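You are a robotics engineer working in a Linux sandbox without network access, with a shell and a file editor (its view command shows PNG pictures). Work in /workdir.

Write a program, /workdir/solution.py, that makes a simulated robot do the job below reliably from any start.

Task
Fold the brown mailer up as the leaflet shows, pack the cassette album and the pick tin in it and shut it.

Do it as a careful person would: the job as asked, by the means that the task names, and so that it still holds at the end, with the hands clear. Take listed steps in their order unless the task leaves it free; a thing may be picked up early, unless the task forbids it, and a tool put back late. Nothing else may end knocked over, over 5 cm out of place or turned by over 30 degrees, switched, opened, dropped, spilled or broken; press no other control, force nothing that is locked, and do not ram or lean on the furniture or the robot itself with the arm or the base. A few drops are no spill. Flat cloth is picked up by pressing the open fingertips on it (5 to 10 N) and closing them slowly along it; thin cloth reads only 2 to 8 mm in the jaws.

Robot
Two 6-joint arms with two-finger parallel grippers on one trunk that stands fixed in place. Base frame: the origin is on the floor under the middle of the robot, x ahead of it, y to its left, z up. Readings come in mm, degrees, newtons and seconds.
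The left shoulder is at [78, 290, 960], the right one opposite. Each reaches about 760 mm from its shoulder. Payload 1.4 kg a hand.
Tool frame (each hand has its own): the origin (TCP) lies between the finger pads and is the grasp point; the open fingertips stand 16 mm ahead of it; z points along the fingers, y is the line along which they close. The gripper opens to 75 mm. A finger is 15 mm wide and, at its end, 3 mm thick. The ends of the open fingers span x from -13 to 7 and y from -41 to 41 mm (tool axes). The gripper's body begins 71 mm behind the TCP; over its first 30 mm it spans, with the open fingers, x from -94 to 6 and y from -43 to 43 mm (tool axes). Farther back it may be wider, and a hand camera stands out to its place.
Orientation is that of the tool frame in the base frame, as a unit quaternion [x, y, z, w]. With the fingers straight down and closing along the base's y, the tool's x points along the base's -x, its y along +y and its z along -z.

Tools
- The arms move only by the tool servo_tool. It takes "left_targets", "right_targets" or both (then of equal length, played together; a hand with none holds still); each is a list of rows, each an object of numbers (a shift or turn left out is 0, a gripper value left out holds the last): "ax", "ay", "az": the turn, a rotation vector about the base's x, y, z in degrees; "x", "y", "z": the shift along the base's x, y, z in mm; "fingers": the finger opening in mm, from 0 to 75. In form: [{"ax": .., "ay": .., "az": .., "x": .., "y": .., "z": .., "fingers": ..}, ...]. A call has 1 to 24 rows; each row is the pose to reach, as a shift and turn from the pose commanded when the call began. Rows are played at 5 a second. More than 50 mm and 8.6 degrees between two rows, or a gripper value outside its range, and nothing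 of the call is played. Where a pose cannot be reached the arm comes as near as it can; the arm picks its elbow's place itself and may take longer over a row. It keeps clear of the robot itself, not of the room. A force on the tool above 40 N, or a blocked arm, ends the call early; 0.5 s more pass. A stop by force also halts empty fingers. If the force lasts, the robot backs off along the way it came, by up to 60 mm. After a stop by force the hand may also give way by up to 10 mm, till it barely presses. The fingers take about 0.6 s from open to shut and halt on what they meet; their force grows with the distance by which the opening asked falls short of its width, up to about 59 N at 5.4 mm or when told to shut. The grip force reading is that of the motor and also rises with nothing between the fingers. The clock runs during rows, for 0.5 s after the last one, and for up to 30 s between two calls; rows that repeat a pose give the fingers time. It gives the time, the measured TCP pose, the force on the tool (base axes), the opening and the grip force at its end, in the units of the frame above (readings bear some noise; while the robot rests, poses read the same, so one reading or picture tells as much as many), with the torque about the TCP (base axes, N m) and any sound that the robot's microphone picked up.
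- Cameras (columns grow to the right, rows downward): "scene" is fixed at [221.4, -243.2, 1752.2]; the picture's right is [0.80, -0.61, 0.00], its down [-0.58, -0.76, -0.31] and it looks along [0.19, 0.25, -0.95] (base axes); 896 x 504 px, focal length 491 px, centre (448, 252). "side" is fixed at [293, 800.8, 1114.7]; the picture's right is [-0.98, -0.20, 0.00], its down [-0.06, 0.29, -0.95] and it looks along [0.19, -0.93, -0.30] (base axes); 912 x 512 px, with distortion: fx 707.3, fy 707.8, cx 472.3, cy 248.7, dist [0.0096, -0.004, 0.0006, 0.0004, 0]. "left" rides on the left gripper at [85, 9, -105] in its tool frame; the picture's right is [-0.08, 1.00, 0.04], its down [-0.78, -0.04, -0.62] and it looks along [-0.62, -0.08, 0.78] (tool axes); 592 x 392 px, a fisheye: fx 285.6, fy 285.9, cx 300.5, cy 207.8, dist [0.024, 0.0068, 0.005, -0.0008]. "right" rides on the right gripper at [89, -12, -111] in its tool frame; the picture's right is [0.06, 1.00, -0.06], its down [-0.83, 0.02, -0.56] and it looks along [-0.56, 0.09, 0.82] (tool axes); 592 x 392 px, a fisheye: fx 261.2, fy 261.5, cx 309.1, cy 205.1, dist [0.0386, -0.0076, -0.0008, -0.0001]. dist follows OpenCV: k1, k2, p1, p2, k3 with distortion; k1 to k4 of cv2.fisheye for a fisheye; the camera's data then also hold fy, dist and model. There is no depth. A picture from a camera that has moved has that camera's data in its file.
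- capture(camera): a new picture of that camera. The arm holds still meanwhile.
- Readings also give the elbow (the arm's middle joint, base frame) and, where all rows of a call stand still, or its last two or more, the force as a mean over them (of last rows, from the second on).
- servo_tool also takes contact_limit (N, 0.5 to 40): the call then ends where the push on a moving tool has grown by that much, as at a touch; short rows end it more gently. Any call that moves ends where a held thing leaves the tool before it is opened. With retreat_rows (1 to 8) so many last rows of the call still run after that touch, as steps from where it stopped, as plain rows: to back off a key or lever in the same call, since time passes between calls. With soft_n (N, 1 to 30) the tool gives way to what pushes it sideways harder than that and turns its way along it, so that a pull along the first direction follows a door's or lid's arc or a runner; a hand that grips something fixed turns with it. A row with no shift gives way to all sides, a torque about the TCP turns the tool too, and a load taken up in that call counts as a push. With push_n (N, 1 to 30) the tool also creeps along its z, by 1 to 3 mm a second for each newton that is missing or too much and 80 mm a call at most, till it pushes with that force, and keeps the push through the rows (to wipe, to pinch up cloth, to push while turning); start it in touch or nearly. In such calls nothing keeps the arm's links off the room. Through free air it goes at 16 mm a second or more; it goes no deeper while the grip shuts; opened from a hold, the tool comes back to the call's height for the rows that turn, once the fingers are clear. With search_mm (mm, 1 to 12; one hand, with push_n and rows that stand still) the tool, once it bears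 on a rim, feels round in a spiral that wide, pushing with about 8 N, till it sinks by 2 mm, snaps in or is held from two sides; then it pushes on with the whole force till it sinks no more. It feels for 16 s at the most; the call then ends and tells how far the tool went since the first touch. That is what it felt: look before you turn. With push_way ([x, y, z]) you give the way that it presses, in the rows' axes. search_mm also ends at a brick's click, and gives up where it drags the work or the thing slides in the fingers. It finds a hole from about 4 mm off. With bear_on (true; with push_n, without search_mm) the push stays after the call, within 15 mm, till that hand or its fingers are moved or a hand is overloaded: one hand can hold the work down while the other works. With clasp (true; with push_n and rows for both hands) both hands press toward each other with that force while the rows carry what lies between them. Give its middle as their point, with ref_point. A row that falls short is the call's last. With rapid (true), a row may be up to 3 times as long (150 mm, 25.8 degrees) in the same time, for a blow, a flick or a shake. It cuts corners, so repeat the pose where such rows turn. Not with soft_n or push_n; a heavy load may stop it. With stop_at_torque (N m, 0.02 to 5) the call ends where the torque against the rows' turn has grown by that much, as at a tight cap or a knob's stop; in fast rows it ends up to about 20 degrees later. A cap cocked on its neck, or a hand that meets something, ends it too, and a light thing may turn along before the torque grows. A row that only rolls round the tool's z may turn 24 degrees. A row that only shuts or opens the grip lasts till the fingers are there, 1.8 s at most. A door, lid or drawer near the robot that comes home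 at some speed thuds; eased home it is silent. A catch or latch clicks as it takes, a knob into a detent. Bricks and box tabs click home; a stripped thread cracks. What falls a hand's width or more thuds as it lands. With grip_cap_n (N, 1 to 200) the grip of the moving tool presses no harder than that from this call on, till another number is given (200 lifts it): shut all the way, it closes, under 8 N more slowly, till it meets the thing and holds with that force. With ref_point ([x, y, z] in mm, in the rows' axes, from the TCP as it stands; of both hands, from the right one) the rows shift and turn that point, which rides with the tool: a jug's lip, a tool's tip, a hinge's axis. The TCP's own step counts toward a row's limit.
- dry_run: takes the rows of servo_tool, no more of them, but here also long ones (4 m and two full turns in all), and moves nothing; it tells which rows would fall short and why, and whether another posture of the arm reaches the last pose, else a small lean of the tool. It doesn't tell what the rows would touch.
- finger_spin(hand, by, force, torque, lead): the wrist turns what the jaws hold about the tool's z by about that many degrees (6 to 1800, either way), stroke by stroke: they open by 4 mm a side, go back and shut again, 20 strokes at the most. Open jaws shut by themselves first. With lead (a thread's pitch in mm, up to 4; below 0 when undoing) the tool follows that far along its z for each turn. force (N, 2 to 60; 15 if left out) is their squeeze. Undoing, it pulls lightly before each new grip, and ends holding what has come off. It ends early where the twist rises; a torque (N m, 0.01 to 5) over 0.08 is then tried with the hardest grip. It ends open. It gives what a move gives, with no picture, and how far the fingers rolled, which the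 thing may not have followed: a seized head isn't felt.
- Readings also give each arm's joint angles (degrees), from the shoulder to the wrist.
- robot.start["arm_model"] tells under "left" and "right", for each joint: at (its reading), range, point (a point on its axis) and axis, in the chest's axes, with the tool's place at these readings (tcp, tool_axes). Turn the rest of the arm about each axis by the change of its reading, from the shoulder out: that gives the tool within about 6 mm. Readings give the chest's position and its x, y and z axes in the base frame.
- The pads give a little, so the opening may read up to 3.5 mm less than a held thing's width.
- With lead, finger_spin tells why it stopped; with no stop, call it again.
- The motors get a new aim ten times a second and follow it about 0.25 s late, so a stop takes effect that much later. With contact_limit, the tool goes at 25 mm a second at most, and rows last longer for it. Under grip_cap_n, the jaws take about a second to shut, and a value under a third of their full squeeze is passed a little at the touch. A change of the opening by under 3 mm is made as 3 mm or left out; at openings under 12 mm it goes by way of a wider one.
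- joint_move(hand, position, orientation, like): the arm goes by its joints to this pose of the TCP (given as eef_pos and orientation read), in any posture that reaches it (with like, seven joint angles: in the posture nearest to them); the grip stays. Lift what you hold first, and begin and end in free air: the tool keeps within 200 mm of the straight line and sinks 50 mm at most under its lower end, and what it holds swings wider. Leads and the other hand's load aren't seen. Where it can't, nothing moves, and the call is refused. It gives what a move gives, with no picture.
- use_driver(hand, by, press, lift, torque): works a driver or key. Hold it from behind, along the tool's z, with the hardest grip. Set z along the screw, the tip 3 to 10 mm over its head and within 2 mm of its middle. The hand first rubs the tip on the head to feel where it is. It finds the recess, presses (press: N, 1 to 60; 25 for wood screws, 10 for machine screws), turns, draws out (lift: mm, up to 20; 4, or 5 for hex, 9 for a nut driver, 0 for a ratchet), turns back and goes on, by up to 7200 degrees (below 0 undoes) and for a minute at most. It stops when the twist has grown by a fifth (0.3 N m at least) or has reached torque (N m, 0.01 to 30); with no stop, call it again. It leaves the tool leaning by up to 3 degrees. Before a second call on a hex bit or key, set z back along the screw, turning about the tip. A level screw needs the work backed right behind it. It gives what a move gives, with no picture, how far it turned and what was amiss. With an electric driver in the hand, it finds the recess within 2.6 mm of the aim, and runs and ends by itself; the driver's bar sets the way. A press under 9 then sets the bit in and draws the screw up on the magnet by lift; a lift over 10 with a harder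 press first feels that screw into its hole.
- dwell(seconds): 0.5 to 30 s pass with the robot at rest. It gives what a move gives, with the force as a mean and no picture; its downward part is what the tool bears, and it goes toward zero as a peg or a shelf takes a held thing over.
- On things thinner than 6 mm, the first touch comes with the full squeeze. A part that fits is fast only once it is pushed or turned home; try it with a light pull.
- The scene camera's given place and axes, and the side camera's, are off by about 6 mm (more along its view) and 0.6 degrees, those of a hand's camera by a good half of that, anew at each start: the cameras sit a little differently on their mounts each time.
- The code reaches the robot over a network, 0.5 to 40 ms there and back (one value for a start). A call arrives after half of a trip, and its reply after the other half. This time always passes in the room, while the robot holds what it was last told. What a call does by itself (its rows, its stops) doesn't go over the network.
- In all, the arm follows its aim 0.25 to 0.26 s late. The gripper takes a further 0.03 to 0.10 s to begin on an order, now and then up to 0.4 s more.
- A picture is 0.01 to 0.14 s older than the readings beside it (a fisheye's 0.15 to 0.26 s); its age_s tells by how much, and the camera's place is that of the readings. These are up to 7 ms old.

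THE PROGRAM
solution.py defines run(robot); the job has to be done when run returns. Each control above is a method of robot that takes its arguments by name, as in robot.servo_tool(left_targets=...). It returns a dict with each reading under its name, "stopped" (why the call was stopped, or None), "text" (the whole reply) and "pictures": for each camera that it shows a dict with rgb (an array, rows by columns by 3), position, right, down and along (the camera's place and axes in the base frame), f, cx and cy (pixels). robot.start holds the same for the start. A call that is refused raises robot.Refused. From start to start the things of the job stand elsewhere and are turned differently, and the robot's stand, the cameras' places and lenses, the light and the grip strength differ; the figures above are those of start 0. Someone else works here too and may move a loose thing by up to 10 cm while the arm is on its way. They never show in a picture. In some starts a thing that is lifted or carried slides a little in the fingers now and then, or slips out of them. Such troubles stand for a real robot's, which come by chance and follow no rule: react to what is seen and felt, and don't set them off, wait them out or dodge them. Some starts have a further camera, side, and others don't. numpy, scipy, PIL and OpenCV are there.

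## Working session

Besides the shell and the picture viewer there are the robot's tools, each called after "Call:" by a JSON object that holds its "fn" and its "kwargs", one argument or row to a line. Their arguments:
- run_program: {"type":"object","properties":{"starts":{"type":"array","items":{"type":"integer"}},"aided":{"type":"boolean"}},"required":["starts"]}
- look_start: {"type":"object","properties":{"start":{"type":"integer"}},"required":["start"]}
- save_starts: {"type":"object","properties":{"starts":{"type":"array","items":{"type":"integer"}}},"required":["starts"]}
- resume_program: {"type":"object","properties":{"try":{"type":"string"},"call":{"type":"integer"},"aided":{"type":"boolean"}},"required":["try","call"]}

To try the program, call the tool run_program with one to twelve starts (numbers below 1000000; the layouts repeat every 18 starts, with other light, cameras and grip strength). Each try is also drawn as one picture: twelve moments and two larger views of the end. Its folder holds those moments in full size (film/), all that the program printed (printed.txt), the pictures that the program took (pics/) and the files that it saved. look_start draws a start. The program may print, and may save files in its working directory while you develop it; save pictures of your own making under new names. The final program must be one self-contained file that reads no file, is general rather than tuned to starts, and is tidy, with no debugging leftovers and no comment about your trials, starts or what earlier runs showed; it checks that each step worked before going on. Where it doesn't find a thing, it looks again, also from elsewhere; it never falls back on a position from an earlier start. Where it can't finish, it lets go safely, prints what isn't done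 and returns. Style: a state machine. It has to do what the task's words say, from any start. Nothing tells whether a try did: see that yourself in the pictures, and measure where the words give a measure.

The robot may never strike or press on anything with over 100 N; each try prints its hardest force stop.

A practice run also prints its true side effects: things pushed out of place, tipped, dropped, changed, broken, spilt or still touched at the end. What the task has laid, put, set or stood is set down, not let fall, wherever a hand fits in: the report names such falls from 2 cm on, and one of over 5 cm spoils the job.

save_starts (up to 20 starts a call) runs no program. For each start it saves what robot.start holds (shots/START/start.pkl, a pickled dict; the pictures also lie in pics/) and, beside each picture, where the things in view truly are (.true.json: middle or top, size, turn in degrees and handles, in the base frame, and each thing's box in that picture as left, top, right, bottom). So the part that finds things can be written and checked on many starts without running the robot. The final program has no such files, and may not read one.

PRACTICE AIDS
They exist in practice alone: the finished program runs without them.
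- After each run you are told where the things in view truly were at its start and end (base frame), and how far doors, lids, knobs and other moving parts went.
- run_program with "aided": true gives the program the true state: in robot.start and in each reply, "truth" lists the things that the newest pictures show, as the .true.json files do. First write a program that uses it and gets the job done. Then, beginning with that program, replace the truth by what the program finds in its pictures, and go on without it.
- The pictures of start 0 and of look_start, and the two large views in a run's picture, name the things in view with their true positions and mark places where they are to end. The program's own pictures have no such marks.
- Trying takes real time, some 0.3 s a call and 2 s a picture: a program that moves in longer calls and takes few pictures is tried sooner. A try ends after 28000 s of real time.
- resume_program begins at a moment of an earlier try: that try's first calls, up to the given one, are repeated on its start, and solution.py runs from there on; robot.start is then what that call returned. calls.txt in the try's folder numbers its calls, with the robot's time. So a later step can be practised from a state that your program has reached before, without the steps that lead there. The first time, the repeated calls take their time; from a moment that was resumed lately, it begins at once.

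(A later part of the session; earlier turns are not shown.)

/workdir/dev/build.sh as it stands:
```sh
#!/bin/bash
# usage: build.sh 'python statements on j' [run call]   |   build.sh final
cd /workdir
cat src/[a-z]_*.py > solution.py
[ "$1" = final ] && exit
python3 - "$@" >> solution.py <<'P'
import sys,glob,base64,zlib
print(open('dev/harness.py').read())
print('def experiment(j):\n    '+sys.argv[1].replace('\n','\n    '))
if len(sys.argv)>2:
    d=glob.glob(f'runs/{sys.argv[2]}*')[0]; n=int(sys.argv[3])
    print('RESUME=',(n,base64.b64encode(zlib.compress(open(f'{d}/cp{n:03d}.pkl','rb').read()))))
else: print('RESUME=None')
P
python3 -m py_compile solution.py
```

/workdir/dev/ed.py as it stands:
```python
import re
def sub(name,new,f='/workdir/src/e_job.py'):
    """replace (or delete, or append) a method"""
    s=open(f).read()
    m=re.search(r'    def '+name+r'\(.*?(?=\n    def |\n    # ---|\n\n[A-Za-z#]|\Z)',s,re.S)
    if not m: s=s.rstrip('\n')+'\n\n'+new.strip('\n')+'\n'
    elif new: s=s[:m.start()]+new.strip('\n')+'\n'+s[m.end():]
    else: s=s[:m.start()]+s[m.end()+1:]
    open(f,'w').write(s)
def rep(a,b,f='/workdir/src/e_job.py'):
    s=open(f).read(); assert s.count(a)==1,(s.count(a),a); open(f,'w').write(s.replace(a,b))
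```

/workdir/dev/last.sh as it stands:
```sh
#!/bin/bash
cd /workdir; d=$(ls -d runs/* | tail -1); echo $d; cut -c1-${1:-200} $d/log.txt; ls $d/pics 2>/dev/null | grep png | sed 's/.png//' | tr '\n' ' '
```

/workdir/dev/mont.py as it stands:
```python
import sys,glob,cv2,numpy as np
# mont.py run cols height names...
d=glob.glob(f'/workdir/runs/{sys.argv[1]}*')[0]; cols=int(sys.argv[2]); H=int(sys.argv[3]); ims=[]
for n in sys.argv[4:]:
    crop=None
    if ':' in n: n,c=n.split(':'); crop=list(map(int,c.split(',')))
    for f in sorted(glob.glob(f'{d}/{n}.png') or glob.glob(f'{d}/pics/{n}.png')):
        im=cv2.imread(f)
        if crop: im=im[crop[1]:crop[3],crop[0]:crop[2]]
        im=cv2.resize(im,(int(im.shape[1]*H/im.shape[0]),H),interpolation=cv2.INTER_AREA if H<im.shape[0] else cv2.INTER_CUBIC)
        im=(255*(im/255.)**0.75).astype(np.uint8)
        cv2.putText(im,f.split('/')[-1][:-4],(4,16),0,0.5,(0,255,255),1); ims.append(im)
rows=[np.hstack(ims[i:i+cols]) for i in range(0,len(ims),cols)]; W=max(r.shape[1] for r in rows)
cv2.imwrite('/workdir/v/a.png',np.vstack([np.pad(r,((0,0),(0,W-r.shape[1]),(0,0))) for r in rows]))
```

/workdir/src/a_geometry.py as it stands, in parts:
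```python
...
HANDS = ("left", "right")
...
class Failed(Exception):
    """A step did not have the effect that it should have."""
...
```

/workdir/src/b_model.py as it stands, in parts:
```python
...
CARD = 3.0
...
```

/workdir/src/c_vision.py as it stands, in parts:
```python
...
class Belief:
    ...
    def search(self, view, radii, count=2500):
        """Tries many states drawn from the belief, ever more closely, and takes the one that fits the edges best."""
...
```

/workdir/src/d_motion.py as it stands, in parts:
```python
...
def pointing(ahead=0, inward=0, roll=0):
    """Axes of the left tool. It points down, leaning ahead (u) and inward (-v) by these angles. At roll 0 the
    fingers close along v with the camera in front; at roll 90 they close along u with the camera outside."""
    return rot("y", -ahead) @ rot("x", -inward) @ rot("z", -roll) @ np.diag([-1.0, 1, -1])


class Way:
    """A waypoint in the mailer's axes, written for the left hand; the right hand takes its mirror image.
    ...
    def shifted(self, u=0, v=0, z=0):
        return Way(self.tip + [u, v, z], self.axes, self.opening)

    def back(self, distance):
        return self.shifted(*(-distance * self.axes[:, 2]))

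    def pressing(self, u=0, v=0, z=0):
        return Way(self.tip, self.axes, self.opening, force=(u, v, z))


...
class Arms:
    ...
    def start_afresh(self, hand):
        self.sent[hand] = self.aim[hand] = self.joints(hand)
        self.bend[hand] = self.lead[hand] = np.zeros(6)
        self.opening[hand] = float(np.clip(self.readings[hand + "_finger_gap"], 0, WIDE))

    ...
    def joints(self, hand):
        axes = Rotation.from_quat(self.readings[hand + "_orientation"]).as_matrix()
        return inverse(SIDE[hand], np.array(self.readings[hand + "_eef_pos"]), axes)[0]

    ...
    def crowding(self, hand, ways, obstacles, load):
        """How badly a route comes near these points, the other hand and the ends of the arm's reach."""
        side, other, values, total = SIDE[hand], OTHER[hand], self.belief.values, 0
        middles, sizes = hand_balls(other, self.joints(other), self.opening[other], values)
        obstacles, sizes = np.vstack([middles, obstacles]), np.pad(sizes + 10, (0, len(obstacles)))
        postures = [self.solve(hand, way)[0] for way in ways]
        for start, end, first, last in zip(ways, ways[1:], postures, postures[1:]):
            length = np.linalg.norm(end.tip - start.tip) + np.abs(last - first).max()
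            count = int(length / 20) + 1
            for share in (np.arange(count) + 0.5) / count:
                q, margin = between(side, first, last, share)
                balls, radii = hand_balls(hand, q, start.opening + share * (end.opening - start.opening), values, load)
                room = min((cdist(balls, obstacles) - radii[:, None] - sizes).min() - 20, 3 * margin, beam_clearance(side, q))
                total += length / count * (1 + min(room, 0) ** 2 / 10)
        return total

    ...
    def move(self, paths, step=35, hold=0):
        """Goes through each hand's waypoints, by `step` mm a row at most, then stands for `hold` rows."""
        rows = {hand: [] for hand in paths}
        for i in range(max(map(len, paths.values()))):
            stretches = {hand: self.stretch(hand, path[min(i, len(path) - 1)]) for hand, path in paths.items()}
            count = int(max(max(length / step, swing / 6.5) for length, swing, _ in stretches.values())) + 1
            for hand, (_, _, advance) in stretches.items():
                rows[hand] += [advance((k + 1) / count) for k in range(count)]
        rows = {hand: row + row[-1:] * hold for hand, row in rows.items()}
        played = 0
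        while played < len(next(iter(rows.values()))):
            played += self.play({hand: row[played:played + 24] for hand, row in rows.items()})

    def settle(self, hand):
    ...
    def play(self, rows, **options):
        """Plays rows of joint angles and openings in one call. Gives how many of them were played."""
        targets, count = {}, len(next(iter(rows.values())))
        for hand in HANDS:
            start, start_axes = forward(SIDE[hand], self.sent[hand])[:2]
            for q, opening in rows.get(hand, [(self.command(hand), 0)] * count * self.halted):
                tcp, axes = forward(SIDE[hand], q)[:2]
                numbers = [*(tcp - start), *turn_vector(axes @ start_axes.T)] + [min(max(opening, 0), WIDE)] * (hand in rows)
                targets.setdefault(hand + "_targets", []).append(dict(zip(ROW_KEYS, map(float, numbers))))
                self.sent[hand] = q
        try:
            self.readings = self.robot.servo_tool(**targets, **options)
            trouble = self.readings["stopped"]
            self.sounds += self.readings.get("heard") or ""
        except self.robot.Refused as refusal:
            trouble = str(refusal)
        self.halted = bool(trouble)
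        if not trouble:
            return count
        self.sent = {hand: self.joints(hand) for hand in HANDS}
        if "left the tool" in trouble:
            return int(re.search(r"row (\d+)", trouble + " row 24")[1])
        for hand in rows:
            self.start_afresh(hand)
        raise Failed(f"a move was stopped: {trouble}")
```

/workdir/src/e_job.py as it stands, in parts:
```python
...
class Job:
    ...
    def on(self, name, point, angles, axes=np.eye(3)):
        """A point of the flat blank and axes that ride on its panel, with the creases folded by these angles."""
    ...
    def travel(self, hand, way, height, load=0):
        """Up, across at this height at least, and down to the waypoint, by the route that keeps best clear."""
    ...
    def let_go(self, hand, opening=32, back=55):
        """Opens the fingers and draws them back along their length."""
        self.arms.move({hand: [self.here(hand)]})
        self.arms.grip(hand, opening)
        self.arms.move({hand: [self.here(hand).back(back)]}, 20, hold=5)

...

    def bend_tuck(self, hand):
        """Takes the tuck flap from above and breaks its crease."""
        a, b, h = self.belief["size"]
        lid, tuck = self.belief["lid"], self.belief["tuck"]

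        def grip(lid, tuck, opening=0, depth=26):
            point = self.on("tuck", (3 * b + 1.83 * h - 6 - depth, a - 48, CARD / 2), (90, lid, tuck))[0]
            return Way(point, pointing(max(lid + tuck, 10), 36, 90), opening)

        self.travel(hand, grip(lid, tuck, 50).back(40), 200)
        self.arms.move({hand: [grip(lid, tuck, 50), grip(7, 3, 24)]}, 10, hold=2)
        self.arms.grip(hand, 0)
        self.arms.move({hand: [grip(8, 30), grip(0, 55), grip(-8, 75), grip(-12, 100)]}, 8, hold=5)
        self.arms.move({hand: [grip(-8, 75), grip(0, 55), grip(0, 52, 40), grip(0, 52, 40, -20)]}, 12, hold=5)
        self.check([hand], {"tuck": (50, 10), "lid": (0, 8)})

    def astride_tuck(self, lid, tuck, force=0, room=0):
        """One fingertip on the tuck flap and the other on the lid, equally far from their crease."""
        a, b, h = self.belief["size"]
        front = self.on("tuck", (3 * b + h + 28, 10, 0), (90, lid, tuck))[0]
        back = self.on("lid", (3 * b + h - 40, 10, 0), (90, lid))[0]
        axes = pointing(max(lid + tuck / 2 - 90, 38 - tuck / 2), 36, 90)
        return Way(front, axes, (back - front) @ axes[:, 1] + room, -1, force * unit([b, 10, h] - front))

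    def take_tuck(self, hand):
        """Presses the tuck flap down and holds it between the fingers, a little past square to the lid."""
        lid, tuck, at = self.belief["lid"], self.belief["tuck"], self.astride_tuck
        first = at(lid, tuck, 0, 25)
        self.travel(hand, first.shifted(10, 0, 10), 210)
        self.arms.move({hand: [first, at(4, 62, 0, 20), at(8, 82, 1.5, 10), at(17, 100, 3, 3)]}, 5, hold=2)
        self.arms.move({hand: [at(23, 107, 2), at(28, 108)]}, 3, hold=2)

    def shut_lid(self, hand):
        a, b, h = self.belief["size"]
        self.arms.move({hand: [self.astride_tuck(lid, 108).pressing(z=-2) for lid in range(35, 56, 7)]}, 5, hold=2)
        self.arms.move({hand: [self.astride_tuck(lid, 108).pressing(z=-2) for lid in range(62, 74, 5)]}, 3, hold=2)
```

Call:
{"fn": "resume_program", "kwargs": {
  "try": "072_start0",
  "call": 248,
  "aided": true
}}

```text
start 0: the program ran to its end; ended at 573 s after 11 calls; force stops 0; side effects: order flap is still touched; picture: runs/076_start0/film.png
truly, at the start (base frame, mm): brown mailer middle [386.0, 23.0, 739.0], turned -93.0 degrees; cassette album middle [509.0, 304.0, 771.0], turned -88.0 degrees; brown mailer inside top [390.0, 23.0, 740.0], turned -93.0 degrees; pick tin middle [470.0, -324.0, 746.0], turned 140.0 degrees; brown mailer left front ear middle [308.0, 147.0, 739.0], turned to -0.0 degrees (shut 90.0, open 0.0); brown mailer left outer wall middle [393.0, 151.0, 739.0], turned to -0.0 degrees (shut 90.0, open 0.0); brown mailer left wall top middle [394.0, 183.0, 739.0], turned to 0.0 degrees (shut 90.0, open 0.0); brown mailer front wall middle [301.0, 27.0, 739.0], turned to 0.0 degrees (shut 90.0, open 0.0); brown mailer left inner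 wall middle [396.0, 215.0, 739.0], turned to 0.0 degrees (shut 90.0, open 0.0); brown mailer left back ear middle [477.0, 139.0, 739.0], turned to 0.0 degrees (shut 90.0, open 0.0); brown mailer back wall middle [472.0, 19.0, 739.0], turned to -0.0 degrees (shut 90.0, open 0.0); brown mailer right front ear middle [296.0, -93.0, 739.0], turned to -0.0 degrees (shut 90.0, open 0.0); brown mailer right outer wall middle [380.0, -104.0, 739.0], turned to -0.0 degrees (shut 90.0, open 0.0); brown mailer left lid wing middle [562.0, 123.0, 739.0], turned to 0.0 degrees (shut 90.0, open 0.0); brown mailer lid middle [556.0, 15.0, 739.0], turned to -0.0 degrees (shut 90.0, open 0.0); brown mailer right wall top middle [378.0, -137.0, 739.0], turned to 0.0 degrees (shut 90.0, open 0.0)
truly, at the end (base frame, mm): brown mailer middle [415.0, -32.0, 739.0], turned -85.0 degrees; cassette album middle [430.0, -32.0, 749.0], turned -84.0 degrees; brown mailer inside top [419.0, -31.0, 740.0], turned -85.0 degrees; pick tin middle [414.0, -32.0, 766.0], turned -174.0 degrees; brown mailer tuck flap middle [375.0, -36.0, 866.0], turned to 78.8 degrees (shut 90.0, open 0.0); brown mailer lid middle [433.0, -30.0, 838.0], turned to 40.3 degrees (shut 90.0, open 0.0); brown mailer left lid wing middle [409.0, 56.0, 825.0], turned to 87.1 degrees (shut 90.0, open 0.0); brown mailer right lid wing middle [425.0, -119.0, 825.0], turned to 87.2 degrees (shut 90.0, open 0.0); brown mailer left wall top middle [406.0, 63.0, 798.0], turned to 80.1 degrees (shut 90.0, open 0.0); brown mailer front wall middle [358.0, -37.0, 768.0], turned to 89.5 degrees (shut 90.0, open 0.0); brown mailer right wall top middle [424.0, -127.0, 798.0], turned to 80.3 degrees (shut 90.0, open 0.0); brown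 mailer back wall middle [470.0, -26.0, 768.0], turned to 91.3 degrees (shut 90.0, open 0.0); brown mailer left inner wall middle [406.0, 59.0, 770.0], turned to 99.1 degrees (shut 90.0, open 0.0); brown mailer right outer wall middle [424.0, -130.0, 768.0], turned to 89.6 degrees (shut 90.0, open 0.0); brown mailer left outer wall middle [406.0, 66.0, 768.0], turned to 89.6 degrees (shut 90.0, open 0.0); brown mailer right inner wall middle [424.0, -123.0, 770.0], turned to 98.8 degrees (shut 90.0, open 0.0)
truly, parts that move: brown mailer left front ear turns from 90 (shut) to 0 (open) degrees: -0 at the start, -0 to -0 on the way, -0 at the end; brown mailer left outer wall turns from 90 (shut) to 0 (open) degrees: -0 at the start, -0 to 89.6 on the way, 89.6 at the end; brown mailer left wall top turns from 90 (shut) to 0 (open) degrees: 0 at the start, 0 to 80.1 on the way, 80.1 at the end; brown mailer front wall turns from 90 (shut) to 0 (open) degrees: 0 at the start, 0 to 89.5 on the way, 89.5 at the end; brown mailer left inner wall turns from 90 (shut) to 0 (open) degrees: 0 at the start, 0 to 99.1 on the way, 99.1 at the end; brown mailer left back ear turns from 90 (shut) to 0 (open) degrees: 0 at the start, 0 to 89.5 on the way, 89.5 at the end; brown mailer back wall turns from 90 (shut) to 0 (open) degrees: -0 at the start, -0 to 91.3 on the way, 91.3 at the end; brown mailer right front ear turns from 90 (shut) to 0 (open) degrees: -0 at the start, -0 to -0 on the way, -0 at the end
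```

```bash
cd /workdir && dev/last.sh
```

```text
runs/076_start0
248 AID (-0.3 -0.2 0.3) 0 bm=[413,-32,739]-85/0 ca=[429,-32,749]-83/90 pt=[412,-32,766]-174/0 lfe=90 low=90 lwt=80 F=89 liw=99 lbe=90 B=89 rfe=90 row=90 llw=86 L=-1 rwt=80 riw=99 rbe=90 rlw=85 T=50
249 let_go r(-56 46 32) g2 e(2 0 2) F(-3 1 0)  
251 let_go r(-51 81 78) g32 e(4 0 2) F(0 0 -1)  bm=[413,-32,739]-84/0 F=90
252 travel r(3 201 101) g2 e(3 1 1) F(-2 0 0)  
253 AID (0.2 0.4 -0.8) [85] 
254 travel l(63 13 207) g37 e(1 3 1) F(1 -1 1)  
255 take_tuck l(18 6 148) g48 e(0 -4 4) F(-4 2 5)  pt=[413,-32,766]-174/0 B=91 L=24 T=87
256 take_tuck l(-8 6 132) g43 e(-10 -4 2) F(0 -1 3)  bm=[415,-32,739]-85/0 ca=[430,-32,749]-84/90 pt=[414,-32,766]-174/0 llw=87 L=40 rlw=87 T=79
258 snap ('side', 'right') 
File "solution.py", line 1316, in experiment | File "solution.py", line 1301, in need | <run_path>.Failed: T=78.8 | 
259 snap ('side',) 
END bm=[415,-32,739]-85/0 ca=[430,-32,749]-84/90 pt=[414,-32,766]-174/0 lfe=90 low=90 lwt=80 F=90 liw=99 lbe=90 B=91 rfe=90 row=90 llw=87 L=40 rwt=80 riw=99 rbe=90 rlw=87 T=79
306_side 311_right 315_side 316_right 317_side 
```

```bash
cd /workdir
dev/build.sh 'j.check([])
j.arms.sent["right"]=j.arms.joints("right"); j.arms.halted=True
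a,b,h=j.belief["size"]
aside=lambda h:j.travel(h,Way((0,200,100),pointing(10,30,30)),90)
w=lambda o:Way((b+2,10,128),pointing(0,36,90),o,1)
j.arms.move({"left":[w(42),w(20),w(6)]},3,hold=5); snap("side")
j.arms.move({"left":[w(62),w(62).back(70)]},10,hold=5); snap("side")
j.let_go("right"); aside("right"); j.check(["right"])
at=lambda lid,c=0:Way(j.on("lid",(3*b+h-26,0,-c),(90,lid))[0],pointing(10,30,90))
j.travel("left",at(0,15),220)
j.arms.move({"left":[at(l) for l in range(0,61,10)]},8,hold=3); snap("right")
j.arms.move({"left":[at(l) for l in range(65,81,5)]},3,hold=3); snap("right")
j.arms.move({"left":[at(85),at(90),at(90).pressing(z=-10)]},3,hold=3); snap("right")
j.arms.move({"left":[at(90),at(90,70)]},10,hold=10); snap("right","side")' 074 253
```

```text
(no output)
```

Call:
{"fn": "resume_program", "kwargs": {
  "try": "074_start0",
  "call": 253,
  "aided": true
}}

```text
start 0: the program ran to its end; ended at 601 s after 19 calls; force stops 0; side effects: none; picture: runs/077_start0/film.png
truly, at the start (base frame, mm): brown mailer middle [386.0, 23.0, 739.0], turned -93.0 degrees; cassette album middle [509.0, 304.0, 771.0], turned -88.0 degrees; brown mailer inside top [390.0, 23.0, 740.0], turned -93.0 degrees; pick tin middle [470.0, -324.0, 746.0], turned 140.0 degrees; brown mailer left front ear middle [308.0, 147.0, 739.0], turned to -0.0 degrees (shut 90.0, open 0.0); brown mailer left outer wall middle [393.0, 151.0, 739.0], turned to -0.0 degrees (shut 90.0, open 0.0); brown mailer left wall top middle [394.0, 183.0, 739.0], turned to 0.0 degrees (shut 90.0, open 0.0); brown mailer front wall middle [301.0, 27.0, 739.0], turned to 0.0 degrees (shut 90.0, open 0.0); brown mailer left inner wall middle [396.0, 215.0, 739.0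], turned to 0.0 degrees (shut 90.0, open 0.0); brown mailer left back ear middle [477.0, 139.0, 739.0], turned to 0.0 degrees (shut 90.0, open 0.0); brown mailer back wall middle [472.0, 19.0, 739.0], turned to -0.0 degrees (shut 90.0, open 0.0); brown mailer right front ear middle [296.0, -93.0, 739.0], turned to -0.0 degrees (shut 90.0, open 0.0); brown mailer right outer wall middle [380.0, -104.0, 739.0], turned to -0.0 degrees (shut 90.0, open 0.0); brown mailer left lid wing middle [562.0, 123.0, 739.0], turned to 0.0 degrees (shut 90.0, open 0.0); brown mailer lid middle [556.0, 15.0, 739.0], turned to -0.0 degrees (shut 90.0, open 0.0); brown mailer right wall top middle [378.0, -137.0, 739.0], turned to 0.0 degrees (shut 90.0, open 0.0)
truly, at the end (base frame, mm): brown mailer middle [385.0, -35.0, 739.0], turned -83.0 degrees; cassette album middle [403.0, -35.0, 749.0], turned -82.0 degrees; brown mailer inside top [389.0, -34.0, 740.0], turned -83.0 degrees; pick tin middle [388.0, -35.0, 766.0], turned -173.0 degrees; brown mailer tuck flap middle [336.0, -41.0, 854.0], turned to 74.8 degrees (shut 90.0, open 0.0); brown mailer lid middle [399.0, -33.0, 833.0], turned to 48.2 degrees (shut 90.0, open 0.0); brown mailer left lid wing middle [374.0, 52.0, 817.0], turned to 87.8 degrees (shut 90.0, open 0.0); brown mailer right lid wing middle [395.0, -122.0, 817.0], turned to 87.8 degrees (shut 90.0, open 0.0); brown mailer left wall top middle [374.0, 60.0, 798.0], turned to 80.1 degrees (shut 90.0, open 0.0); brown mailer right wall top middle [397.0, -129.0, 798.0], turned to 80.4 degrees (shut 90.0, open 0.0); brown mailer front wall middle [330.0, -42.0, 768.0], turned to 90.9 degrees (shut 90.0, open 0.0); brown mailer back wall middle [441.0, -28.0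, 768.0], turned to 91.3 degrees (shut 90.0, open 0.0); brown mailer right outer wall middle [397.0, -133.0, 768.0], turned to 89.6 degrees (shut 90.0, open 0.0); brown mailer right back ear middle [427.0, -126.0, 766.0], turned to 89.5 degrees (shut 90.0, open 0.0); brown mailer left inner wall middle [374.0, 56.0, 770.0], turned to 99.1 degrees (shut 90.0, open 0.0); brown mailer right inner wall middle [396.0, -126.0, 770.0], turned to 98.8 degrees (shut 90.0, open 0.0)
truly, parts that move: brown mailer left front ear turns from 90 (shut) to 0 (open) degrees: -0 at the start, -0 to 89.5 on the way, 89.5 at the end; brown mailer left outer wall turns from 90 (shut) to 0 (open) degrees: -0 at the start, -0 to 89.6 on the way, 89.6 at the end; brown mailer left wall top turns from 90 (shut) to 0 (open) degrees: 0 at the start, 0 to 80.1 on the way, 80.1 at the end; brown mailer front wall turns from 90 (shut) to 0 (open) degrees: 0 at the start, 0 to 91.3 on the way, 90.9 at the end; brown mailer left inner wall turns from 90 (shut) to 0 (open) degrees: 0 at the start, 0 to 99.1 on the way, 99.1 at the end; brown mailer left back ear turns from 90 (shut) to 0 (open) degrees: 0 at the start, 0 to 89.5 on the way, 89.5 at the end; brown mailer back wall turns from 90 (shut) to 0 (open) degrees: -0 at the start, -0 to 91.3 on the way, 91.3 at the end; brown mailer right front ear turns from 90 (shut) to 0 (open) degrees: -0 at the start, -0 to -0 on the way, -0 at the end
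```

```bash
cd /workdir && dev/last.sh
```

```text
runs/077_start0
253 AID (0.0 0.0 0.0) 0 bm=[411,-31,741]-84/2 ca=[427,-31,751]-83/92 pt=[410,-32,768]-173/2 lfe=90 low=90 lwt=80 F=91 liw=99 lbe=90 B=91 rfe=90 row=90 llw=86 L=2 rwt=80 riw=99 rbe=90 rlw=85 T=131
254 experiment l(52 9 128) g8 e(-3 -1 0) F(-4 0 0)  bm=[411,-31,740]-84/1 ca=[426,-31,751]-83/91 pt=[410,-31,767]-173/1 F=90 B=90 L=1 T=172
255 snap ('side',) 
256 experiment l(28 52 185) g62 e(0 1 0) F(0 0 -1)  bm=[411,-31,739]-84/0 ca=[427,-31,749]-83/90 pt=[410,-31,766]-173/0 F=89 L=2 T=94
257 snap ('side',) 
258 let_go r(-57 45 32) g2 e(1 -1 1) F(-3 3 5)  F=90
260 let_go r(-57 82 72) g32 e(1 2 -1) F(0 0 -1)  
261 travel r(1 202 98) g2 e(1 2 -2) F(-2 0 0)  
262 AID (0.4 0.2 0.0) [70] 
263 travel l(70 0 147) g4 e(-3 0 -1) F(-1 0 1)  L=3
264 experiment l(-8 -4 113) g4 e(11 -4 7) F(2 -1 4)  bm=[388,-34,739]-83/0 ca=[406,-34,749]-82/90 pt=[390,-35,766]-173/0 B=91 llw=87 L=40 rlw=87
265 snap ('right',) 
266 experiment l(-24 -4 81) g4 e(6 -4 5) F(0 0 4)  llw=88 L=71 rlw=88 T=90
267 snap ('right',) 
268 experiment l(-28 -2 64) g4 e(4 -2 3) F(-2 3 15)  F=91 llw=89 L=86 rlw=89 T=59
269 snap ('right',) 
270 experiment l(-28 0 134) g4 e(4 0 3) F(0 0 -1)  bm=[385,-35,739]-83/0 ca=[403,-35,749]-82/90 pt=[388,-35,766]-173/0 llw=88 L=48 rlw=88 T=75
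272 snap ('right', 'side') 
END bm=[385,-35,739]-83/0 ca=[403,-35,749]-82/90 pt=[388,-35,766]-173/0 lfe=90 low=90 lwt=80 F=91 liw=99 lbe=90 B=91 rfe=90 row=90 llw=88 L=48 rwt=80 riw=99 rbe=90 rlw=88 T=75
312_side 314_side 316_side 321_right 325_right 327_right 329_right 331_right 332_side 
```

```bash
cd /workdir; python3 dev/mont.py 076 2 420 317_side:400,150,620,360 316_right:180,80,480,330
```

```text
(no output)
```

View /workdir/v/a.png

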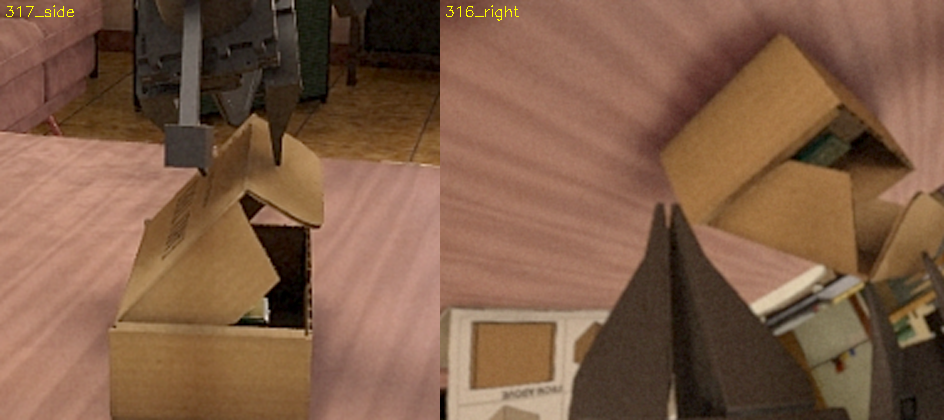

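```bash
cd /workdir && cat > /tmp/e.py <<'E'
import sys; sys.path.insert(0,'/workdir/dev')
from ed import *
sub('bend_tuck','''
    def bend_tuck(self):
        """The left hand bends the tuck flap; the right takes it over and holds it a little past square to the lid."""
        a, b, h = self.belief["size"]
        astride = self.astride_tuck

        def grip(lid, tuck, opening=0, force=0):
            point = self.on("tuck", (3 * b + 1.83 * h - 32, a - 48, CARD / 2), (90, lid, tuck))[0]
            return Way(point, pointing(max(lid + tuck, 10), 36, 90), opening, force=(0, 0, -force))

        first = grip(self.belief["lid"], self.belief["tuck"], 50)
        self.travel("left", first.back(40), 200)
        self.arms.move({"left": [first, grip(7, 3, 24)]}, 10, hold=2)
        self.arms.grip("left", 0)
        self.arms.move({"left": [grip(4, 8, 0, 5), grip(-2, 30, 0, 6), grip(-6, 55, 0, 6), grip(-8, 75, 0, 5),
                                 grip(-9, 90, 0, 4)]}, 8, hold=5)
        self.travel("right", astride(-9, 90, 0, 12).shifted(z=20), 190)
        self.arms.move({"right": [astride(-9, 90, 3, 12)]}, 5, hold=2)
        self.let_go("left", 16, 70)
        self.arms.move({"right": [astride(4, 95, 3, 8), astride(17, 101, 3, 2)]}, 5, hold=2)
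        self.arms.move({"right": [astride(28, 108, 2)]}, 5, hold=2)
''')
sub('take_tuck','')
sub('shut_lid','''
    def shut_lid(self, hand):
        a, b, h = self.belief["size"]
        self.arms.move({hand: [self.astride_tuck(lid, 108).pressing(0.5, 0, -2) for lid in range(35, 56, 7)]}, 5, hold=2)
        self.arms.move({hand: [self.astride_tuck(lid, 108).pressing(0.5, 0, -3) for lid in range(62, 74, 5)]}, 3, hold=2)
''')
rep("38 - tuck / 2), 36, 90)","-8), 36, 90)")
E
python3 /tmp/e.py; dev/build.sh 'j.check([])
aside=lambda h:j.travel(h,Way((0,200,100),pointing(10,30,30)),90)
j.let_go("right"); aside("right"); j.check(["right"])
j.bend_tuck(); aside("left"); snap("side","left"); need("T",98,122)
j.shut_lid("right"); snap("left","side")' 072 241
```

```text
(no output)
```

Call:
{"fn": "resume_program", "kwargs": {
  "try": "072_start0",
  "call": 241,
  "aided": true
}}

```text
start 0: the program ran to its end; ended at 587 s after 21 calls; force stops 0; side effects: order flap is still touched; order right dust is still touched; picture: runs/078_start0/film.png
truly, at the start (base frame, mm): brown mailer middle [386.0, 23.0, 739.0], turned -93.0 degrees; cassette album middle [509.0, 304.0, 771.0], turned -88.0 degrees; brown mailer inside top [390.0, 23.0, 740.0], turned -93.0 degrees; pick tin middle [470.0, -324.0, 746.0], turned 140.0 degrees; brown mailer left front ear middle [308.0, 147.0, 739.0], turned to -0.0 degrees (shut 90.0, open 0.0); brown mailer left outer wall middle [393.0, 151.0, 739.0], turned to -0.0 degrees (shut 90.0, open 0.0); brown mailer left wall top middle [394.0, 183.0, 739.0], turned to 0.0 degrees (shut 90.0, open 0.0); brown mailer front wall middle [301.0, 27.0, 739.0], turned to 0.0 degrees (shut 90.0, open 0.0);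 brown mailer left inner wall middle [396.0, 215.0, 739.0], turned to 0.0 degrees (shut 90.0, open 0.0); brown mailer left back ear middle [477.0, 139.0, 739.0], turned to 0.0 degrees (shut 90.0, open 0.0); brown mailer back wall middle [472.0, 19.0, 739.0], turned to -0.0 degrees (shut 90.0, open 0.0); brown mailer right front ear middle [296.0, -93.0, 739.0], turned to -0.0 degrees (shut 90.0, open 0.0); brown mailer right outer wall middle [380.0, -104.0, 739.0], turned to -0.0 degrees (shut 90.0, open 0.0); brown mailer left lid wing middle [562.0, 123.0, 739.0], turned to 0.0 degrees (shut 90.0, open 0.0); brown mailer lid middle [556.0, 15.0, 739.0], turned to -0.0 degrees (shut 90.0, open 0.0); brown mailer right wall top middle [378.0, -137.0, 739.0], turned to 0.0 degrees (shut 90.0, open 0.0)
truly, at the end (base frame, mm): brown mailer middle [390.0, 37.0, 752.0], turned -70.0 degrees; cassette album middle [413.0, 38.0, 757.0], turned -70.0 degrees; brown mailer inside top [393.0, 38.0, 752.0], turned -70.0 degrees; pick tin middle [419.0, 42.0, 773.0], turned -160.0 degrees; brown mailer left lid wing middle [414.0, 140.0, 855.0], turned to 86.2 degrees (shut 90.0, open 0.0); brown mailer right lid wing middle [475.0, -26.0, 855.0], turned to 85.9 degrees (shut 90.0, open 0.0); brown mailer tuck flap middle [451.0, 59.0, 894.0], turned to 121.3 degrees (shut 90.0, open 0.0); brown mailer left wall top middle [370.0, 131.0, 809.0], turned to 80.1 degrees (shut 90.0, open 0.0); brown mailer lid middle [464.0, 64.0, 850.0], turned to 3.1 degrees (shut 90.0, open 0.0); brown mailer right wall top middle [435.0, -48.0, 809.0], turned to 80.4 degrees (shut 90.0, open 0.0); brown mailer left inner wall middle [365.0, 125.0, 782.0], turned to 99.1 degrees (shut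 90.0, open 0.0); brown mailer left outer wall middle [362.0, 132.0, 780.0], turned to 89.6 degrees (shut 90.0, open 0.0); brown mailer left front ear middle [334.0, 118.0, 786.0], turned to 89.5 degrees (shut 90.0, open 0.0); brown mailer right inner wall middle [427.0, -47.0, 782.0], turned to 98.8 degrees (shut 90.0, open 0.0); brown mailer right outer wall middle [430.0, -53.0, 780.0], turned to 89.6 degrees (shut 90.0, open 0.0); brown mailer right front ear middle [399.0, -61.0, 786.0], turned to 89.5 degrees (shut 90.0, open 0.0)
truly, parts that move: brown mailer left front ear turns from 90 (shut) to 0 (open) degrees: -0 at the start, -0 to 89.5 on the way, 89.5 at the end; brown mailer left outer wall turns from 90 (shut) to 0 (open) degrees: -0 at the start, -0 to 89.6 on the way, 89.6 at the end; brown mailer left wall top turns from 90 (shut) to 0 (open) degrees: 0 at the start, 0 to 80.1 on the way, 80.1 at the end; brown mailer front wall turns from 90 (shut) to 0 (open) degrees: 0 at the start, 0 to 89.7 on the way, 89.7 at the end; brown mailer left inner wall turns from 90 (shut) to 0 (open) degrees: 0 at the start, 0 to 99.1 on the way, 99.1 at the end; brown mailer left back ear turns from 90 (shut) to 0 (open) degrees: 0 at the start, 0 to 0 on the way, 0 at the end; brown mailer back wall turns from 90 (shut) to 0 (open) degrees: -0 at the start, -0 to 91.1 on the way, 89.5 at the end; brown mailer right front ear turns from 90 (shut) to 0 (open) degrees: -0 at the start, -0 to 89.5 on the way, 89.5 at the end
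```

```bash
cd /workdir && dev/last.sh
```

```text
runs/078_start0
241 AID (0.1 0.5 0.1) 0 bm=[412,-31,739]-84/0 ca=[428,-31,749]-83/90 pt=[412,-32,766]-174/0 lfe=90 low=90 lwt=80 F=89 liw=99 lbe=90 B=91 rfe=90 row=90 llw=86 rwt=80 riw=99 rbe=90 rlw=85
242 let_go r(-56 47 32) g2 e(2 0 1) F(-3 1 0)  ca=[428,-32,749]-83/90 F=90
244 let_go r(-54 83 76) g32 e(3 0 1) F(0 0 -1)  
245 travel r(3 201 101) g4 e(3 1 1) F(-2 0 0)  
246 AID (0.2 0.1 -0.1) [94] 
247 travel l(51 72 224) g50 e(0 -2 0) F(-2 1 0)  
248 bend_tuck l(38 52 189) g24 e(-2 2 -2) F(2 -1 0)  ca=[427,-31,749]-83/90 pt=[411,-32,766]-173/0 L=3
250 bend_tuck l(49 53 168) g2 e(-2 3 -2) F(-1 0 5)  bm=[411,-31,746]-84/7 ca=[428,-31,754]-83/83 pt=[413,-31,773]-174/7 B=90 T=85
   ?? 251 ['right hand out of reach, approached as far as the arm can: row 12 (row 12: joint 4 at its end (1 is at the shoulder); short by 5.0 mm and 5.0 degrees)']
251 travel r(0 244 189) g47 e(-64 234 -2) F(-1 -1 -1) M-3  bm=[411,-31,745]-84/6 ca=[427,-31,753]-83/84 pt=[413,-31,772]-174/6 L=2 T=86
254 bend_tuck r(70 45 169) g46 e(7 35 -2) F(4 15 16)  bm=[404,-14,752]-77/13 ca=[422,-13,758]-76/77 pt=[410,-15,778]-167/13 T=94
255 let_go l(57 87 163) g2 e(1 12 -2) F(-2 5 0)  bm=[396,-9,756]-74/18 ca=[414,-7,761]-73/72 pt=[405,-8,782]-164/18 T=98
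257 let_go l(-7 116 170) g16 e(-2 2 -2) F(1 0 -1)  bm=[398,18,745]-69/6 ca=[418,20,753]-68/84 pt=[410,18,771]-159/6 L=1 T=91
258 bend_tuck r(48 8 162) g47 e(31 -2 16) F(2 8 20)  bm=[396,25,742]-68/3 ca=[416,26,751]-68/87 pt=[407,24,768]-158/3 T=98
259 bend_tuck r(45 4 152) g44 e(43 -6 22) F(2 10 26)  bm=[395,29,746]-68/7 ca=[415,30,754]-67/83 pt=[408,28,772]-157/7 L=6 T=101
   !! 260 stopped in row 12 (left hand): the held thing left the tool; the commanded pose is now the
261 travel l(10 148 149) g9 e(10 -52 49) F(-1 1 2)  bm=[390,37,752]-70/13 ca=[413,38,757]-70/77 pt=[419,42,773]-160/13 L=3 rlw=86 T=121
File "solution.py", line 716, in move | File "solution.py", line 752, in play | <run_path>.Failed: a move was stopped: row 1 steps farther than a row can; nothing moved | 
262 snap ('side',) 
END bm=[390,37,752]-70/13 ca=[413,38,757]-70/77 pt=[419,42,773]-160/13 lfe=90 low=90 lwt=80 F=90 liw=99 lbe=90 B=90 rfe=90 row=90 llw=86 L=3 rwt=80 riw=99 rbe=90 rlw=86 T=121
298_side 303_right 320_side 
```

```bash
cd /workdir; cat > /tmp/e.py <<'E'
import sys; sys.path.insert(0,'/workdir/dev')
from ed import *
M='/workdir/src/d_motion.py'
rep('''        played = 0
        while played < len(next(iter(rows.values()))):
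            played += self.play({hand: row[played:played + 24] for hand, row in rows.items()})
''','''        for _ in range(12):
            lead_in = (1 / 3, 2 / 3) if self.halted else ()
            rows = {hand: [(self.sent[hand] + share * (row[0][0] - self.sent[hand]), row[0][1]) for share in lead_in] + row
                    for hand, row in rows.items()}
            played = max(self.play({hand: row[:24] for hand, row in rows.items()}), len(lead_in) + 1)
            rows = {hand: row[played:] for hand, row in rows.items()}
            if not any(rows.values()):
                return
        raise Failed("a move is out of reach")
''',M)
rep('''        try:
            self.readings = self.robot.servo_tool(**targets, **options)
            trouble = self.readings["stopped"]
            self.sounds += self.readings.get("heard") or ""
        except self.robot.Refused as refusal:
            trouble = str(refusal)
        self.halted = bool(trouble)
        if not trouble:
            return count
        self.sent = {hand: self.joints(hand) for hand in HANDS}
        if "left the tool" in trouble:
            return int(re.search(r"row (\\d+)", trouble + " row 24")[1])
        for hand in rows:
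            self.start_afresh(hand)
        raise Failed(f"a move was stopped: {trouble}")
''','''        try:
            self.readings = self.robot.servo_tool(**targets, **options)
        except self.robot.Refused as refusal:
            self.sent = before
            raise Failed(f"a move was refused: {refusal}")
        stop, short = self.readings["stopped"], re.search(r"out of reach.*?row (\\d+)", self.readings["text"])
        self.halted, self.sounds = bool(stop or short), self.sounds + (self.readings.get("heard") or "")
        if stop:
            self.sent = {hand: self.joints(hand) for hand in HANDS}
            if "left the tool" in stop:
                return int(re.search(r"row (\\d+)", stop + " row 24")[1])
            for hand in rows:
                self.start_afresh(hand)
            raise Failed(f"a move was stopped: {stop}")
        if short:
            self.sent.update({hand: self.joints(hand) + self.lead[hand] + self.bend[hand] for hand in rows})
            return int(short[1])
        return count
''',M)
rep("targets, count = {}, len(next(iter(rows.values())))","targets, count, before = {}, len(next(iter(rows.values()))), dict(self.sent)",M)
rep("3 * margin,","10 * (margin - 3),",M)
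sub('take_tuck','''
    def take_tuck(self, hand):
        lid, tuck, at = self.belief["lid"], self.belief["tuck"], self.astride_tuck
        first = at(lid, tuck, 0, 4)
        self.travel(hand, first.shifted(z=30), 150)
        self.arms.move({hand: [first, at(lid + 3, tuck + 3, 1), at(lid + 4, 108, 1)]}, 4, hold=2)
''')
rep('''        self.arms.move({hand: [self.astride_tuck(lid, 108).pressing(0.5, 0, -2) for lid in range(35, 56, 7)]}, 5, hold=2)
''','')
rep("pressing(0.5, 0, -3) for lid in range(62, 74, 5)","pressing(0, 0, -2) for lid in range(57, 74, 5)")
E
python3 /tmp/e.py; dev/build.sh 'j.check([])
a,b,h=j.belief["size"]
j.take_tuck("left"); snap("side","right"); need("T",98,125)
j.shut_lid("left"); snap("right","side")
at=lambda lid,o,c=0:Way(j.on("lid",(3*b+h-40,10,-c),(90,lid))[0],pointing(36,36,90),o,1)
j.arms.move({"left":[at(73,60)]},4,hold=3); snap("right")
at=lambda lid,o,l,c=0:Way(j.on("lid",(3*b+h-40,10,-c),(90,lid))[0],pointing(l,36,90),o,1)
j.arms.move({"left":[at(80,60,25),at(90,60,15),at(90,60,15).pressing(z=-12)]},3,hold=3); snap("right")
j.arms.move({"left":[at(90,60,15),at(90,60,15,70)]},10,hold=10); snap("right","side")' 077 272
```

```text
(no output)
```

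Call:
{"fn": "resume_program", "kwargs": {
  "try": "077_start0",
  "call": 272,
  "aided": true
}}

```text
start 0: the program ran to its end; ended at 607 s after 5 calls; force stops 0; side effects: order flap is still touched; picture: runs/079_start0/film.png
truly, at the start (base frame, mm): brown mailer middle [386.0, 23.0, 739.0], turned -93.0 degrees; cassette album middle [509.0, 304.0, 771.0], turned -88.0 degrees; brown mailer inside top [390.0, 23.0, 740.0], turned -93.0 degrees; pick tin middle [470.0, -324.0, 746.0], turned 140.0 degrees; brown mailer left front ear middle [308.0, 147.0, 739.0], turned to -0.0 degrees (shut 90.0, open 0.0); brown mailer left outer wall middle [393.0, 151.0, 739.0], turned to -0.0 degrees (shut 90.0, open 0.0); brown mailer left wall top middle [394.0, 183.0, 739.0], turned to 0.0 degrees (shut 90.0, open 0.0); brown mailer front wall middle [301.0, 27.0, 739.0], turned to 0.0 degrees (shut 90.0, open 0.0); brown mailer left inner wall middle [396.0, 215.0, 739.0], turned to 0.0 degrees (shut 90.0, open 0.0); brown mailer left back ear middle [477.0, 139.0, 739.0], turned to 0.0 degrees (shut 90.0, open 0.0); brown mailer back wall middle [472.0, 19.0, 739.0], turned to -0.0 degrees (shut 90.0, open 0.0); brown mailer right front ear middle [296.0, -93.0, 739.0], turned to -0.0 degrees (shut 90.0, open 0.0); brown mailer right outer wall middle [380.0, -104.0, 739.0], turned to -0.0 degrees (shut 90.0, open 0.0); brown mailer left lid wing middle [562.0, 123.0, 739.0], turned to 0.0 degrees (shut 90.0, open 0.0); brown mailer lid middle [556.0, 15.0, 739.0], turned to -0.0 degrees (shut 90.0, open 0.0); brown mailer right wall top middle [378.0, -137.0, 739.0], turned to 0.0 degrees (shut 90.0, open 0.0)
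truly, at the end (base frame, mm): brown mailer middle [392.0, -36.0, 739.0], turned -83.0 degrees; cassette album middle [410.0, -36.0, 749.0], turned -82.0 degrees; brown mailer tuck flap middle [345.0, -41.0, 834.0], turned to 97.0 degrees (shut 90.0, open 0.0); brown mailer lid middle [401.0, -34.0, 827.0], turned to 55.9 degrees (shut 90.0, open 0.0); brown mailer left lid wing middle [378.0, 51.0, 810.0], turned to 88.0 degrees (shut 90.0, open 0.0); brown mailer front wall middle [336.0, -43.0, 768.0], turned to 90.7 degrees (shut 90.0, open 0.0); brown mailer left wall top middle [380.0, 59.0, 798.0], turned to 80.1 degrees (shut 90.0, open 0.0); brown mailer left inner wall middle [380.0, 55.0, 770.0], turned to 99.1 degrees (shut 90.0, open 0.0); brown mailer right lid wing middle [400.0, -123.0, 810.0], turned to 88.0 degrees (shut 90.0, open 0.0); brown mailer left outer wall middle [379.0, 62.0, 768.0], turned to 89.6 degrees (shut 90.0, open 0.0); brown mailer right wall top middle [404.0, -130.0, 798.0], turned to 80.4 degrees (shut 90.0, open 0.0); brown mailer back wall middle [447.0, -28.0, 768.0], turned to 90.9 degrees (shut 90.0, open 0.0); brown mailer right outer wall middle [404.0, -133.0, 768.0], turned to 89.6 degrees (shut 90.0, open 0.0); brown mailer right inner wall middle [403.0, -126.0, 770.0], turned to 98.8 degrees (shut 90.0, open 0.0); brown mailer right front ear middle [373.0, -134.0, 767.0], turned to 89.5 degrees (shut 90.0, open 0.0)
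truly, parts that move: brown mailer left front ear turns from 90 (shut) to 0 (open) degrees: -0 at the start, -0 to -0 on the way, -0 at the end; brown mailer left outer wall turns from 90 (shut) to 0 (open) degrees: -0 at the start, -0 to 89.6 on the way, 89.6 at the end; brown mailer left wall top turns from 90 (shut) to 0 (open) degrees: 0 at the start, 0 to 80.1 on the way, 80.1 at the end; brown mailer front wall turns from 90 (shut) to 0 (open) degrees: 0 at the start, 0 to 91.3 on the way, 90.7 at the end; brown mailer left inner wall turns from 90 (shut) to 0 (open) degrees: 0 at the start, 0 to 99.1 on the way, 99.1 at the end; brown mailer left back ear turns from 90 (shut) to 0 (open) degrees: 0 at the start, 0 to 0 on the way, 0 at the end; brown mailer back wall turns from 90 (shut) to 0 (open) degrees: -0 at the start, -0 to 91.3 on the way, 90.9 at the end; brown mailer right front ear turns from 90 (shut) to 0 (open) degrees: -0 at the start, -0 to 89.5 on the way, 89.5 at the end
```

```bash
cd /workdir && dev/last.sh
```

```text
runs/079_start0
272 AID (0.0 0.0 0.0) 0 bm=[385,-35,739]-83/0 ca=[403,-35,749]-82/90 pt=[388,-35,766]-173/0 lfe=90 low=90 lwt=80 F=91 liw=99 lbe=90 B=91 rfe=90 row=90 llw=88 L=48 rwt=80 riw=99 rbe=90 rlw=88 T=75
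273 travel l(-22 12 142) g60 e(2 2 -1) F(0 0 0)  
274 take_tuck l(-22 9 103) g42 e(0 -1 2) F(1 -1 0)  bm=[392,-36,739]-83/0 ca=[410,-36,749]-82/90 pt=[395,-36,766]-173/0 L=56 T=97
276 snap ('side', 'right') 
File "solution.py", line 1326, in experiment | File "solution.py", line 1312, in need | <run_path>.Failed: T=97.0 | 
277 snap ('side',) 
END bm=[392,-36,739]-83/0 ca=[410,-36,749]-82/90 pt=[395,-36,766]-173/0 lfe=90 low=90 lwt=80 F=91 liw=99 lbe=90 B=91 rfe=90 row=90 llw=88 L=56 rwt=80 riw=99 rbe=90 rlw=88 T=97
334_side 337_side 338_right 339_side 
```

```bash
cd /workdir && dev/build.sh 'j.check([])
a,b,h=j.belief["size"]
def vee(lid,tuck,rt,rl):
    e=3*b+h-6; p=j.on("tuck",(e+rt,10,0),(91,lid,tuck))[0]; q=j.on("lid",(e-rl,10,0),(91,lid))[0]; d=q-p
    return Way((p+q)/2,pointing(atan(d[2],d[0]),36,90),np.linalg.norm(d))
j.arms.move({"left":[vee(56,97,27,34),vee(56,110,27,32)]},3,hold=3); snap("right")
j.arms.move({"left":[vee(l,110,27,32).pressing(z=-2) for l in (60,65,70,75)]},3,hold=3); snap("right")
at=lambda lid,o,l,c=0:Way(j.on("lid",(3*b+h-38,10,-c),(91,lid))[0],pointing(l,36,90),o,1)
j.arms.move({"left":[at(76,55,36)]},4,hold=3); snap("right")
j.arms.move({"left":[at(82,58,25),at(90,58,15),at(90,58,15).pressing(z=-12)]},3,hold=3); snap("right")
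j.arms.move({"left":[at(90,60,15),at(90,60,15,70)]},10,hold=10); snap("right","side")' 079 277
```

```text
(no output)
```

Call:
{"fn": "resume_program", "kwargs": {
  "try": "079_start0",
  "call": 277,
  "aided": true
}}

```text
start 0: the program ran to its end; ended at 623 s after 11 calls; force stops 0; side effects: none; picture: runs/080_start0/film.png
truly, at the start (base frame, mm): brown mailer middle [386.0, 23.0, 739.0], turned -93.0 degrees; cassette album middle [509.0, 304.0, 771.0], turned -88.0 degrees; brown mailer inside top [390.0, 23.0, 740.0], turned -93.0 degrees; pick tin middle [470.0, -324.0, 746.0], turned 140.0 degrees; brown mailer left front ear middle [308.0, 147.0, 739.0], turned to -0.0 degrees (shut 90.0, open 0.0); brown mailer left outer wall middle [393.0, 151.0, 739.0], turned to -0.0 degrees (shut 90.0, open 0.0); brown mailer left wall top middle [394.0, 183.0, 739.0], turned to 0.0 degrees (shut 90.0, open 0.0); brown mailer front wall middle [301.0, 27.0, 739.0], turned to 0.0 degrees (shut 90.0, open 0.0); brown mailer left inner wall middle [396.0, 215.0, 739.0], turned to 0.0 degrees (shut 90.0, open 0.0); brown mailer left back ear middle [477.0, 139.0, 739.0], turned to 0.0 degrees (shut 90.0, open 0.0); brown mailer back wall middle [472.0, 19.0, 739.0], turned to -0.0 degrees (shut 90.0, open 0.0); brown mailer right front ear middle [296.0, -93.0, 739.0], turned to -0.0 degrees (shut 90.0, open 0.0); brown mailer right outer wall middle [380.0, -104.0, 739.0], turned to -0.0 degrees (shut 90.0, open 0.0); brown mailer left lid wing middle [562.0, 123.0, 739.0], turned to 0.0 degrees (shut 90.0, open 0.0); brown mailer lid middle [556.0, 15.0, 739.0], turned to -0.0 degrees (shut 90.0, open 0.0); brown mailer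 right wall top middle [378.0, -137.0, 739.0], turned to 0.0 degrees (shut 90.0, open 0.0)
truly, at the end (base frame, mm): brown mailer middle [389.0, -33.0, 739.0], turned -81.0 degrees; brown mailer tuck flap middle [341.0, -41.0, 818.0], turned to 103.8 degrees (shut 90.0, open 0.0); brown mailer lid middle [395.0, -32.0, 821.0], turned to 63.8 degrees (shut 90.0, open 0.0); brown mailer front wall middle [333.0, -42.0, 768.0], turned to 89.3 degrees (shut 90.0, open 0.0); brown mailer left lid wing middle [372.0, 53.0, 802.0], turned to 88.3 degrees (shut 90.0, open 0.0); brown mailer left wall top middle [375.0, 61.0, 798.0], turned to 80.1 degrees (shut 90.0, open 0.0); brown mailer right wall top middle [404.0, -127.0, 798.0], turned to 80.4 degrees (shut 90.0, open 0.0); brown mailer right lid wing middle [398.0, -120.0, 802.0], turned to 88.3 degrees (shut 90.0, open 0.0); brown mailer right outer wall middle [404.0, -130.0, 768.0], turned to 89.6 degrees (shut 90.0, open 0.0); brown mailer left inner wall middle [375.0, 57.0, 770.0], turned to 99.0 degrees (shut 90.0, open 0.0); brown mailer left outer wall middle [374.0, 64.0, 768.0], turned to 89.6 degrees (shut 90.0, open 0.0); brown mailer back wall middle [444.0, -25.0, 768.0], turned to 91.2 degrees (shut 90.0, open 0.0)
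truly, parts that move: brown mailer left front ear turns from 90 (shut) to 0 (open) degrees: -0 at the start, -0 to -0 on the way, -0 at the end; brown mailer left outer wall turns from 90 (shut) to 0 (open) degrees: -0 at the start, -0 to 89.6 on the way, 89.6 at the end; brown mailer left wall top turns from 90 (shut) to 0 (open) degrees: 0 at the start, 0 to 80.1 on the way, 80.1 at the end; brown mailer front wall turns from 90 (shut) to 0 (open) degrees: 0 at the start, 0 to 90.9 on the way, 89.3 at the end; brown mailer left inner wall turns from 90 (shut) to 0 (open) degrees: 0 at the start, 0 to 99.1 on the way, 99 at the end; brown mailer left back ear turns from 90 (shut) to 0 (open) degrees: 0 at the start, 0 to 0 on the way, 0 at the end; brown mailer back wall turns from 90 (shut) to 0 (open) degrees: -0 at the start, -0 to 91.3 on the way, 91.2 at the end; brown mailer right front ear turns from 90 (shut) to 0 (open) degrees: -0 at the start, -0 to 89.5 on the way, 89.5 at the end
```

```bash
cd /workdir && dev/last.sh
```

```text
runs/080_start0
277 AID (0.0 0.0 0.0) 0 bm=[392,-36,739]-83/0 ca=[410,-36,749]-82/90 pt=[395,-36,766]-173/0 lfe=90 low=90 lwt=80 F=91 liw=99 lbe=90 B=91 rfe=90 row=90 llw=88 L=56 rwt=80 riw=99 rbe=90 rlw=88 T=97
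278 experiment l(-27 8 100) g37 e(-1 -2 2) F(1 -1 0)  bm=[398,-36,739]-82/0 pt=[401,-37,766]-172/0 L=59
279 snap ('right',) 
280 experiment l(-33 10 71) g38 e(0 0 1) F(-2 2 5)  bm=[400,-39,739]-82/0 llw=89 L=75 rlw=89 T=102
281 snap ('right',) 
282 experiment l(-38 8 67) g55 e(3 -2 5) F(1 0 2)  bm=[398,-39,739]-82/0 llw=88 L=72 rlw=88 T=103
283 snap ('right',) 
284 experiment l(-48 13 50) g58 e(1 3 -3) F(1 -1 6)  bm=[389,-32,739]-81/0 F=89 llw=89 L=91 rlw=89 T=96
285 snap ('right',) 
286 experiment l(-49 7 126) g61 e(2 -3 3) F(0 0 -1)  bm=[389,-33,739]-81/0 llw=88 L=64 rlw=88 T=104
288 snap ('right', 'side') 
END bm=[389,-33,739]-81/0 ca=[410,-36,749]-82/90 pt=[401,-37,766]-172/0 lfe=90 low=90 lwt=80 F=89 liw=99 lbe=90 B=91 rfe=90 row=90 llw=88 L=64 rwt=80 riw=99 rbe=90 rlw=88 T=104
341_side 343_right 345_right 347_right 349_right 351_right 352_side 
```

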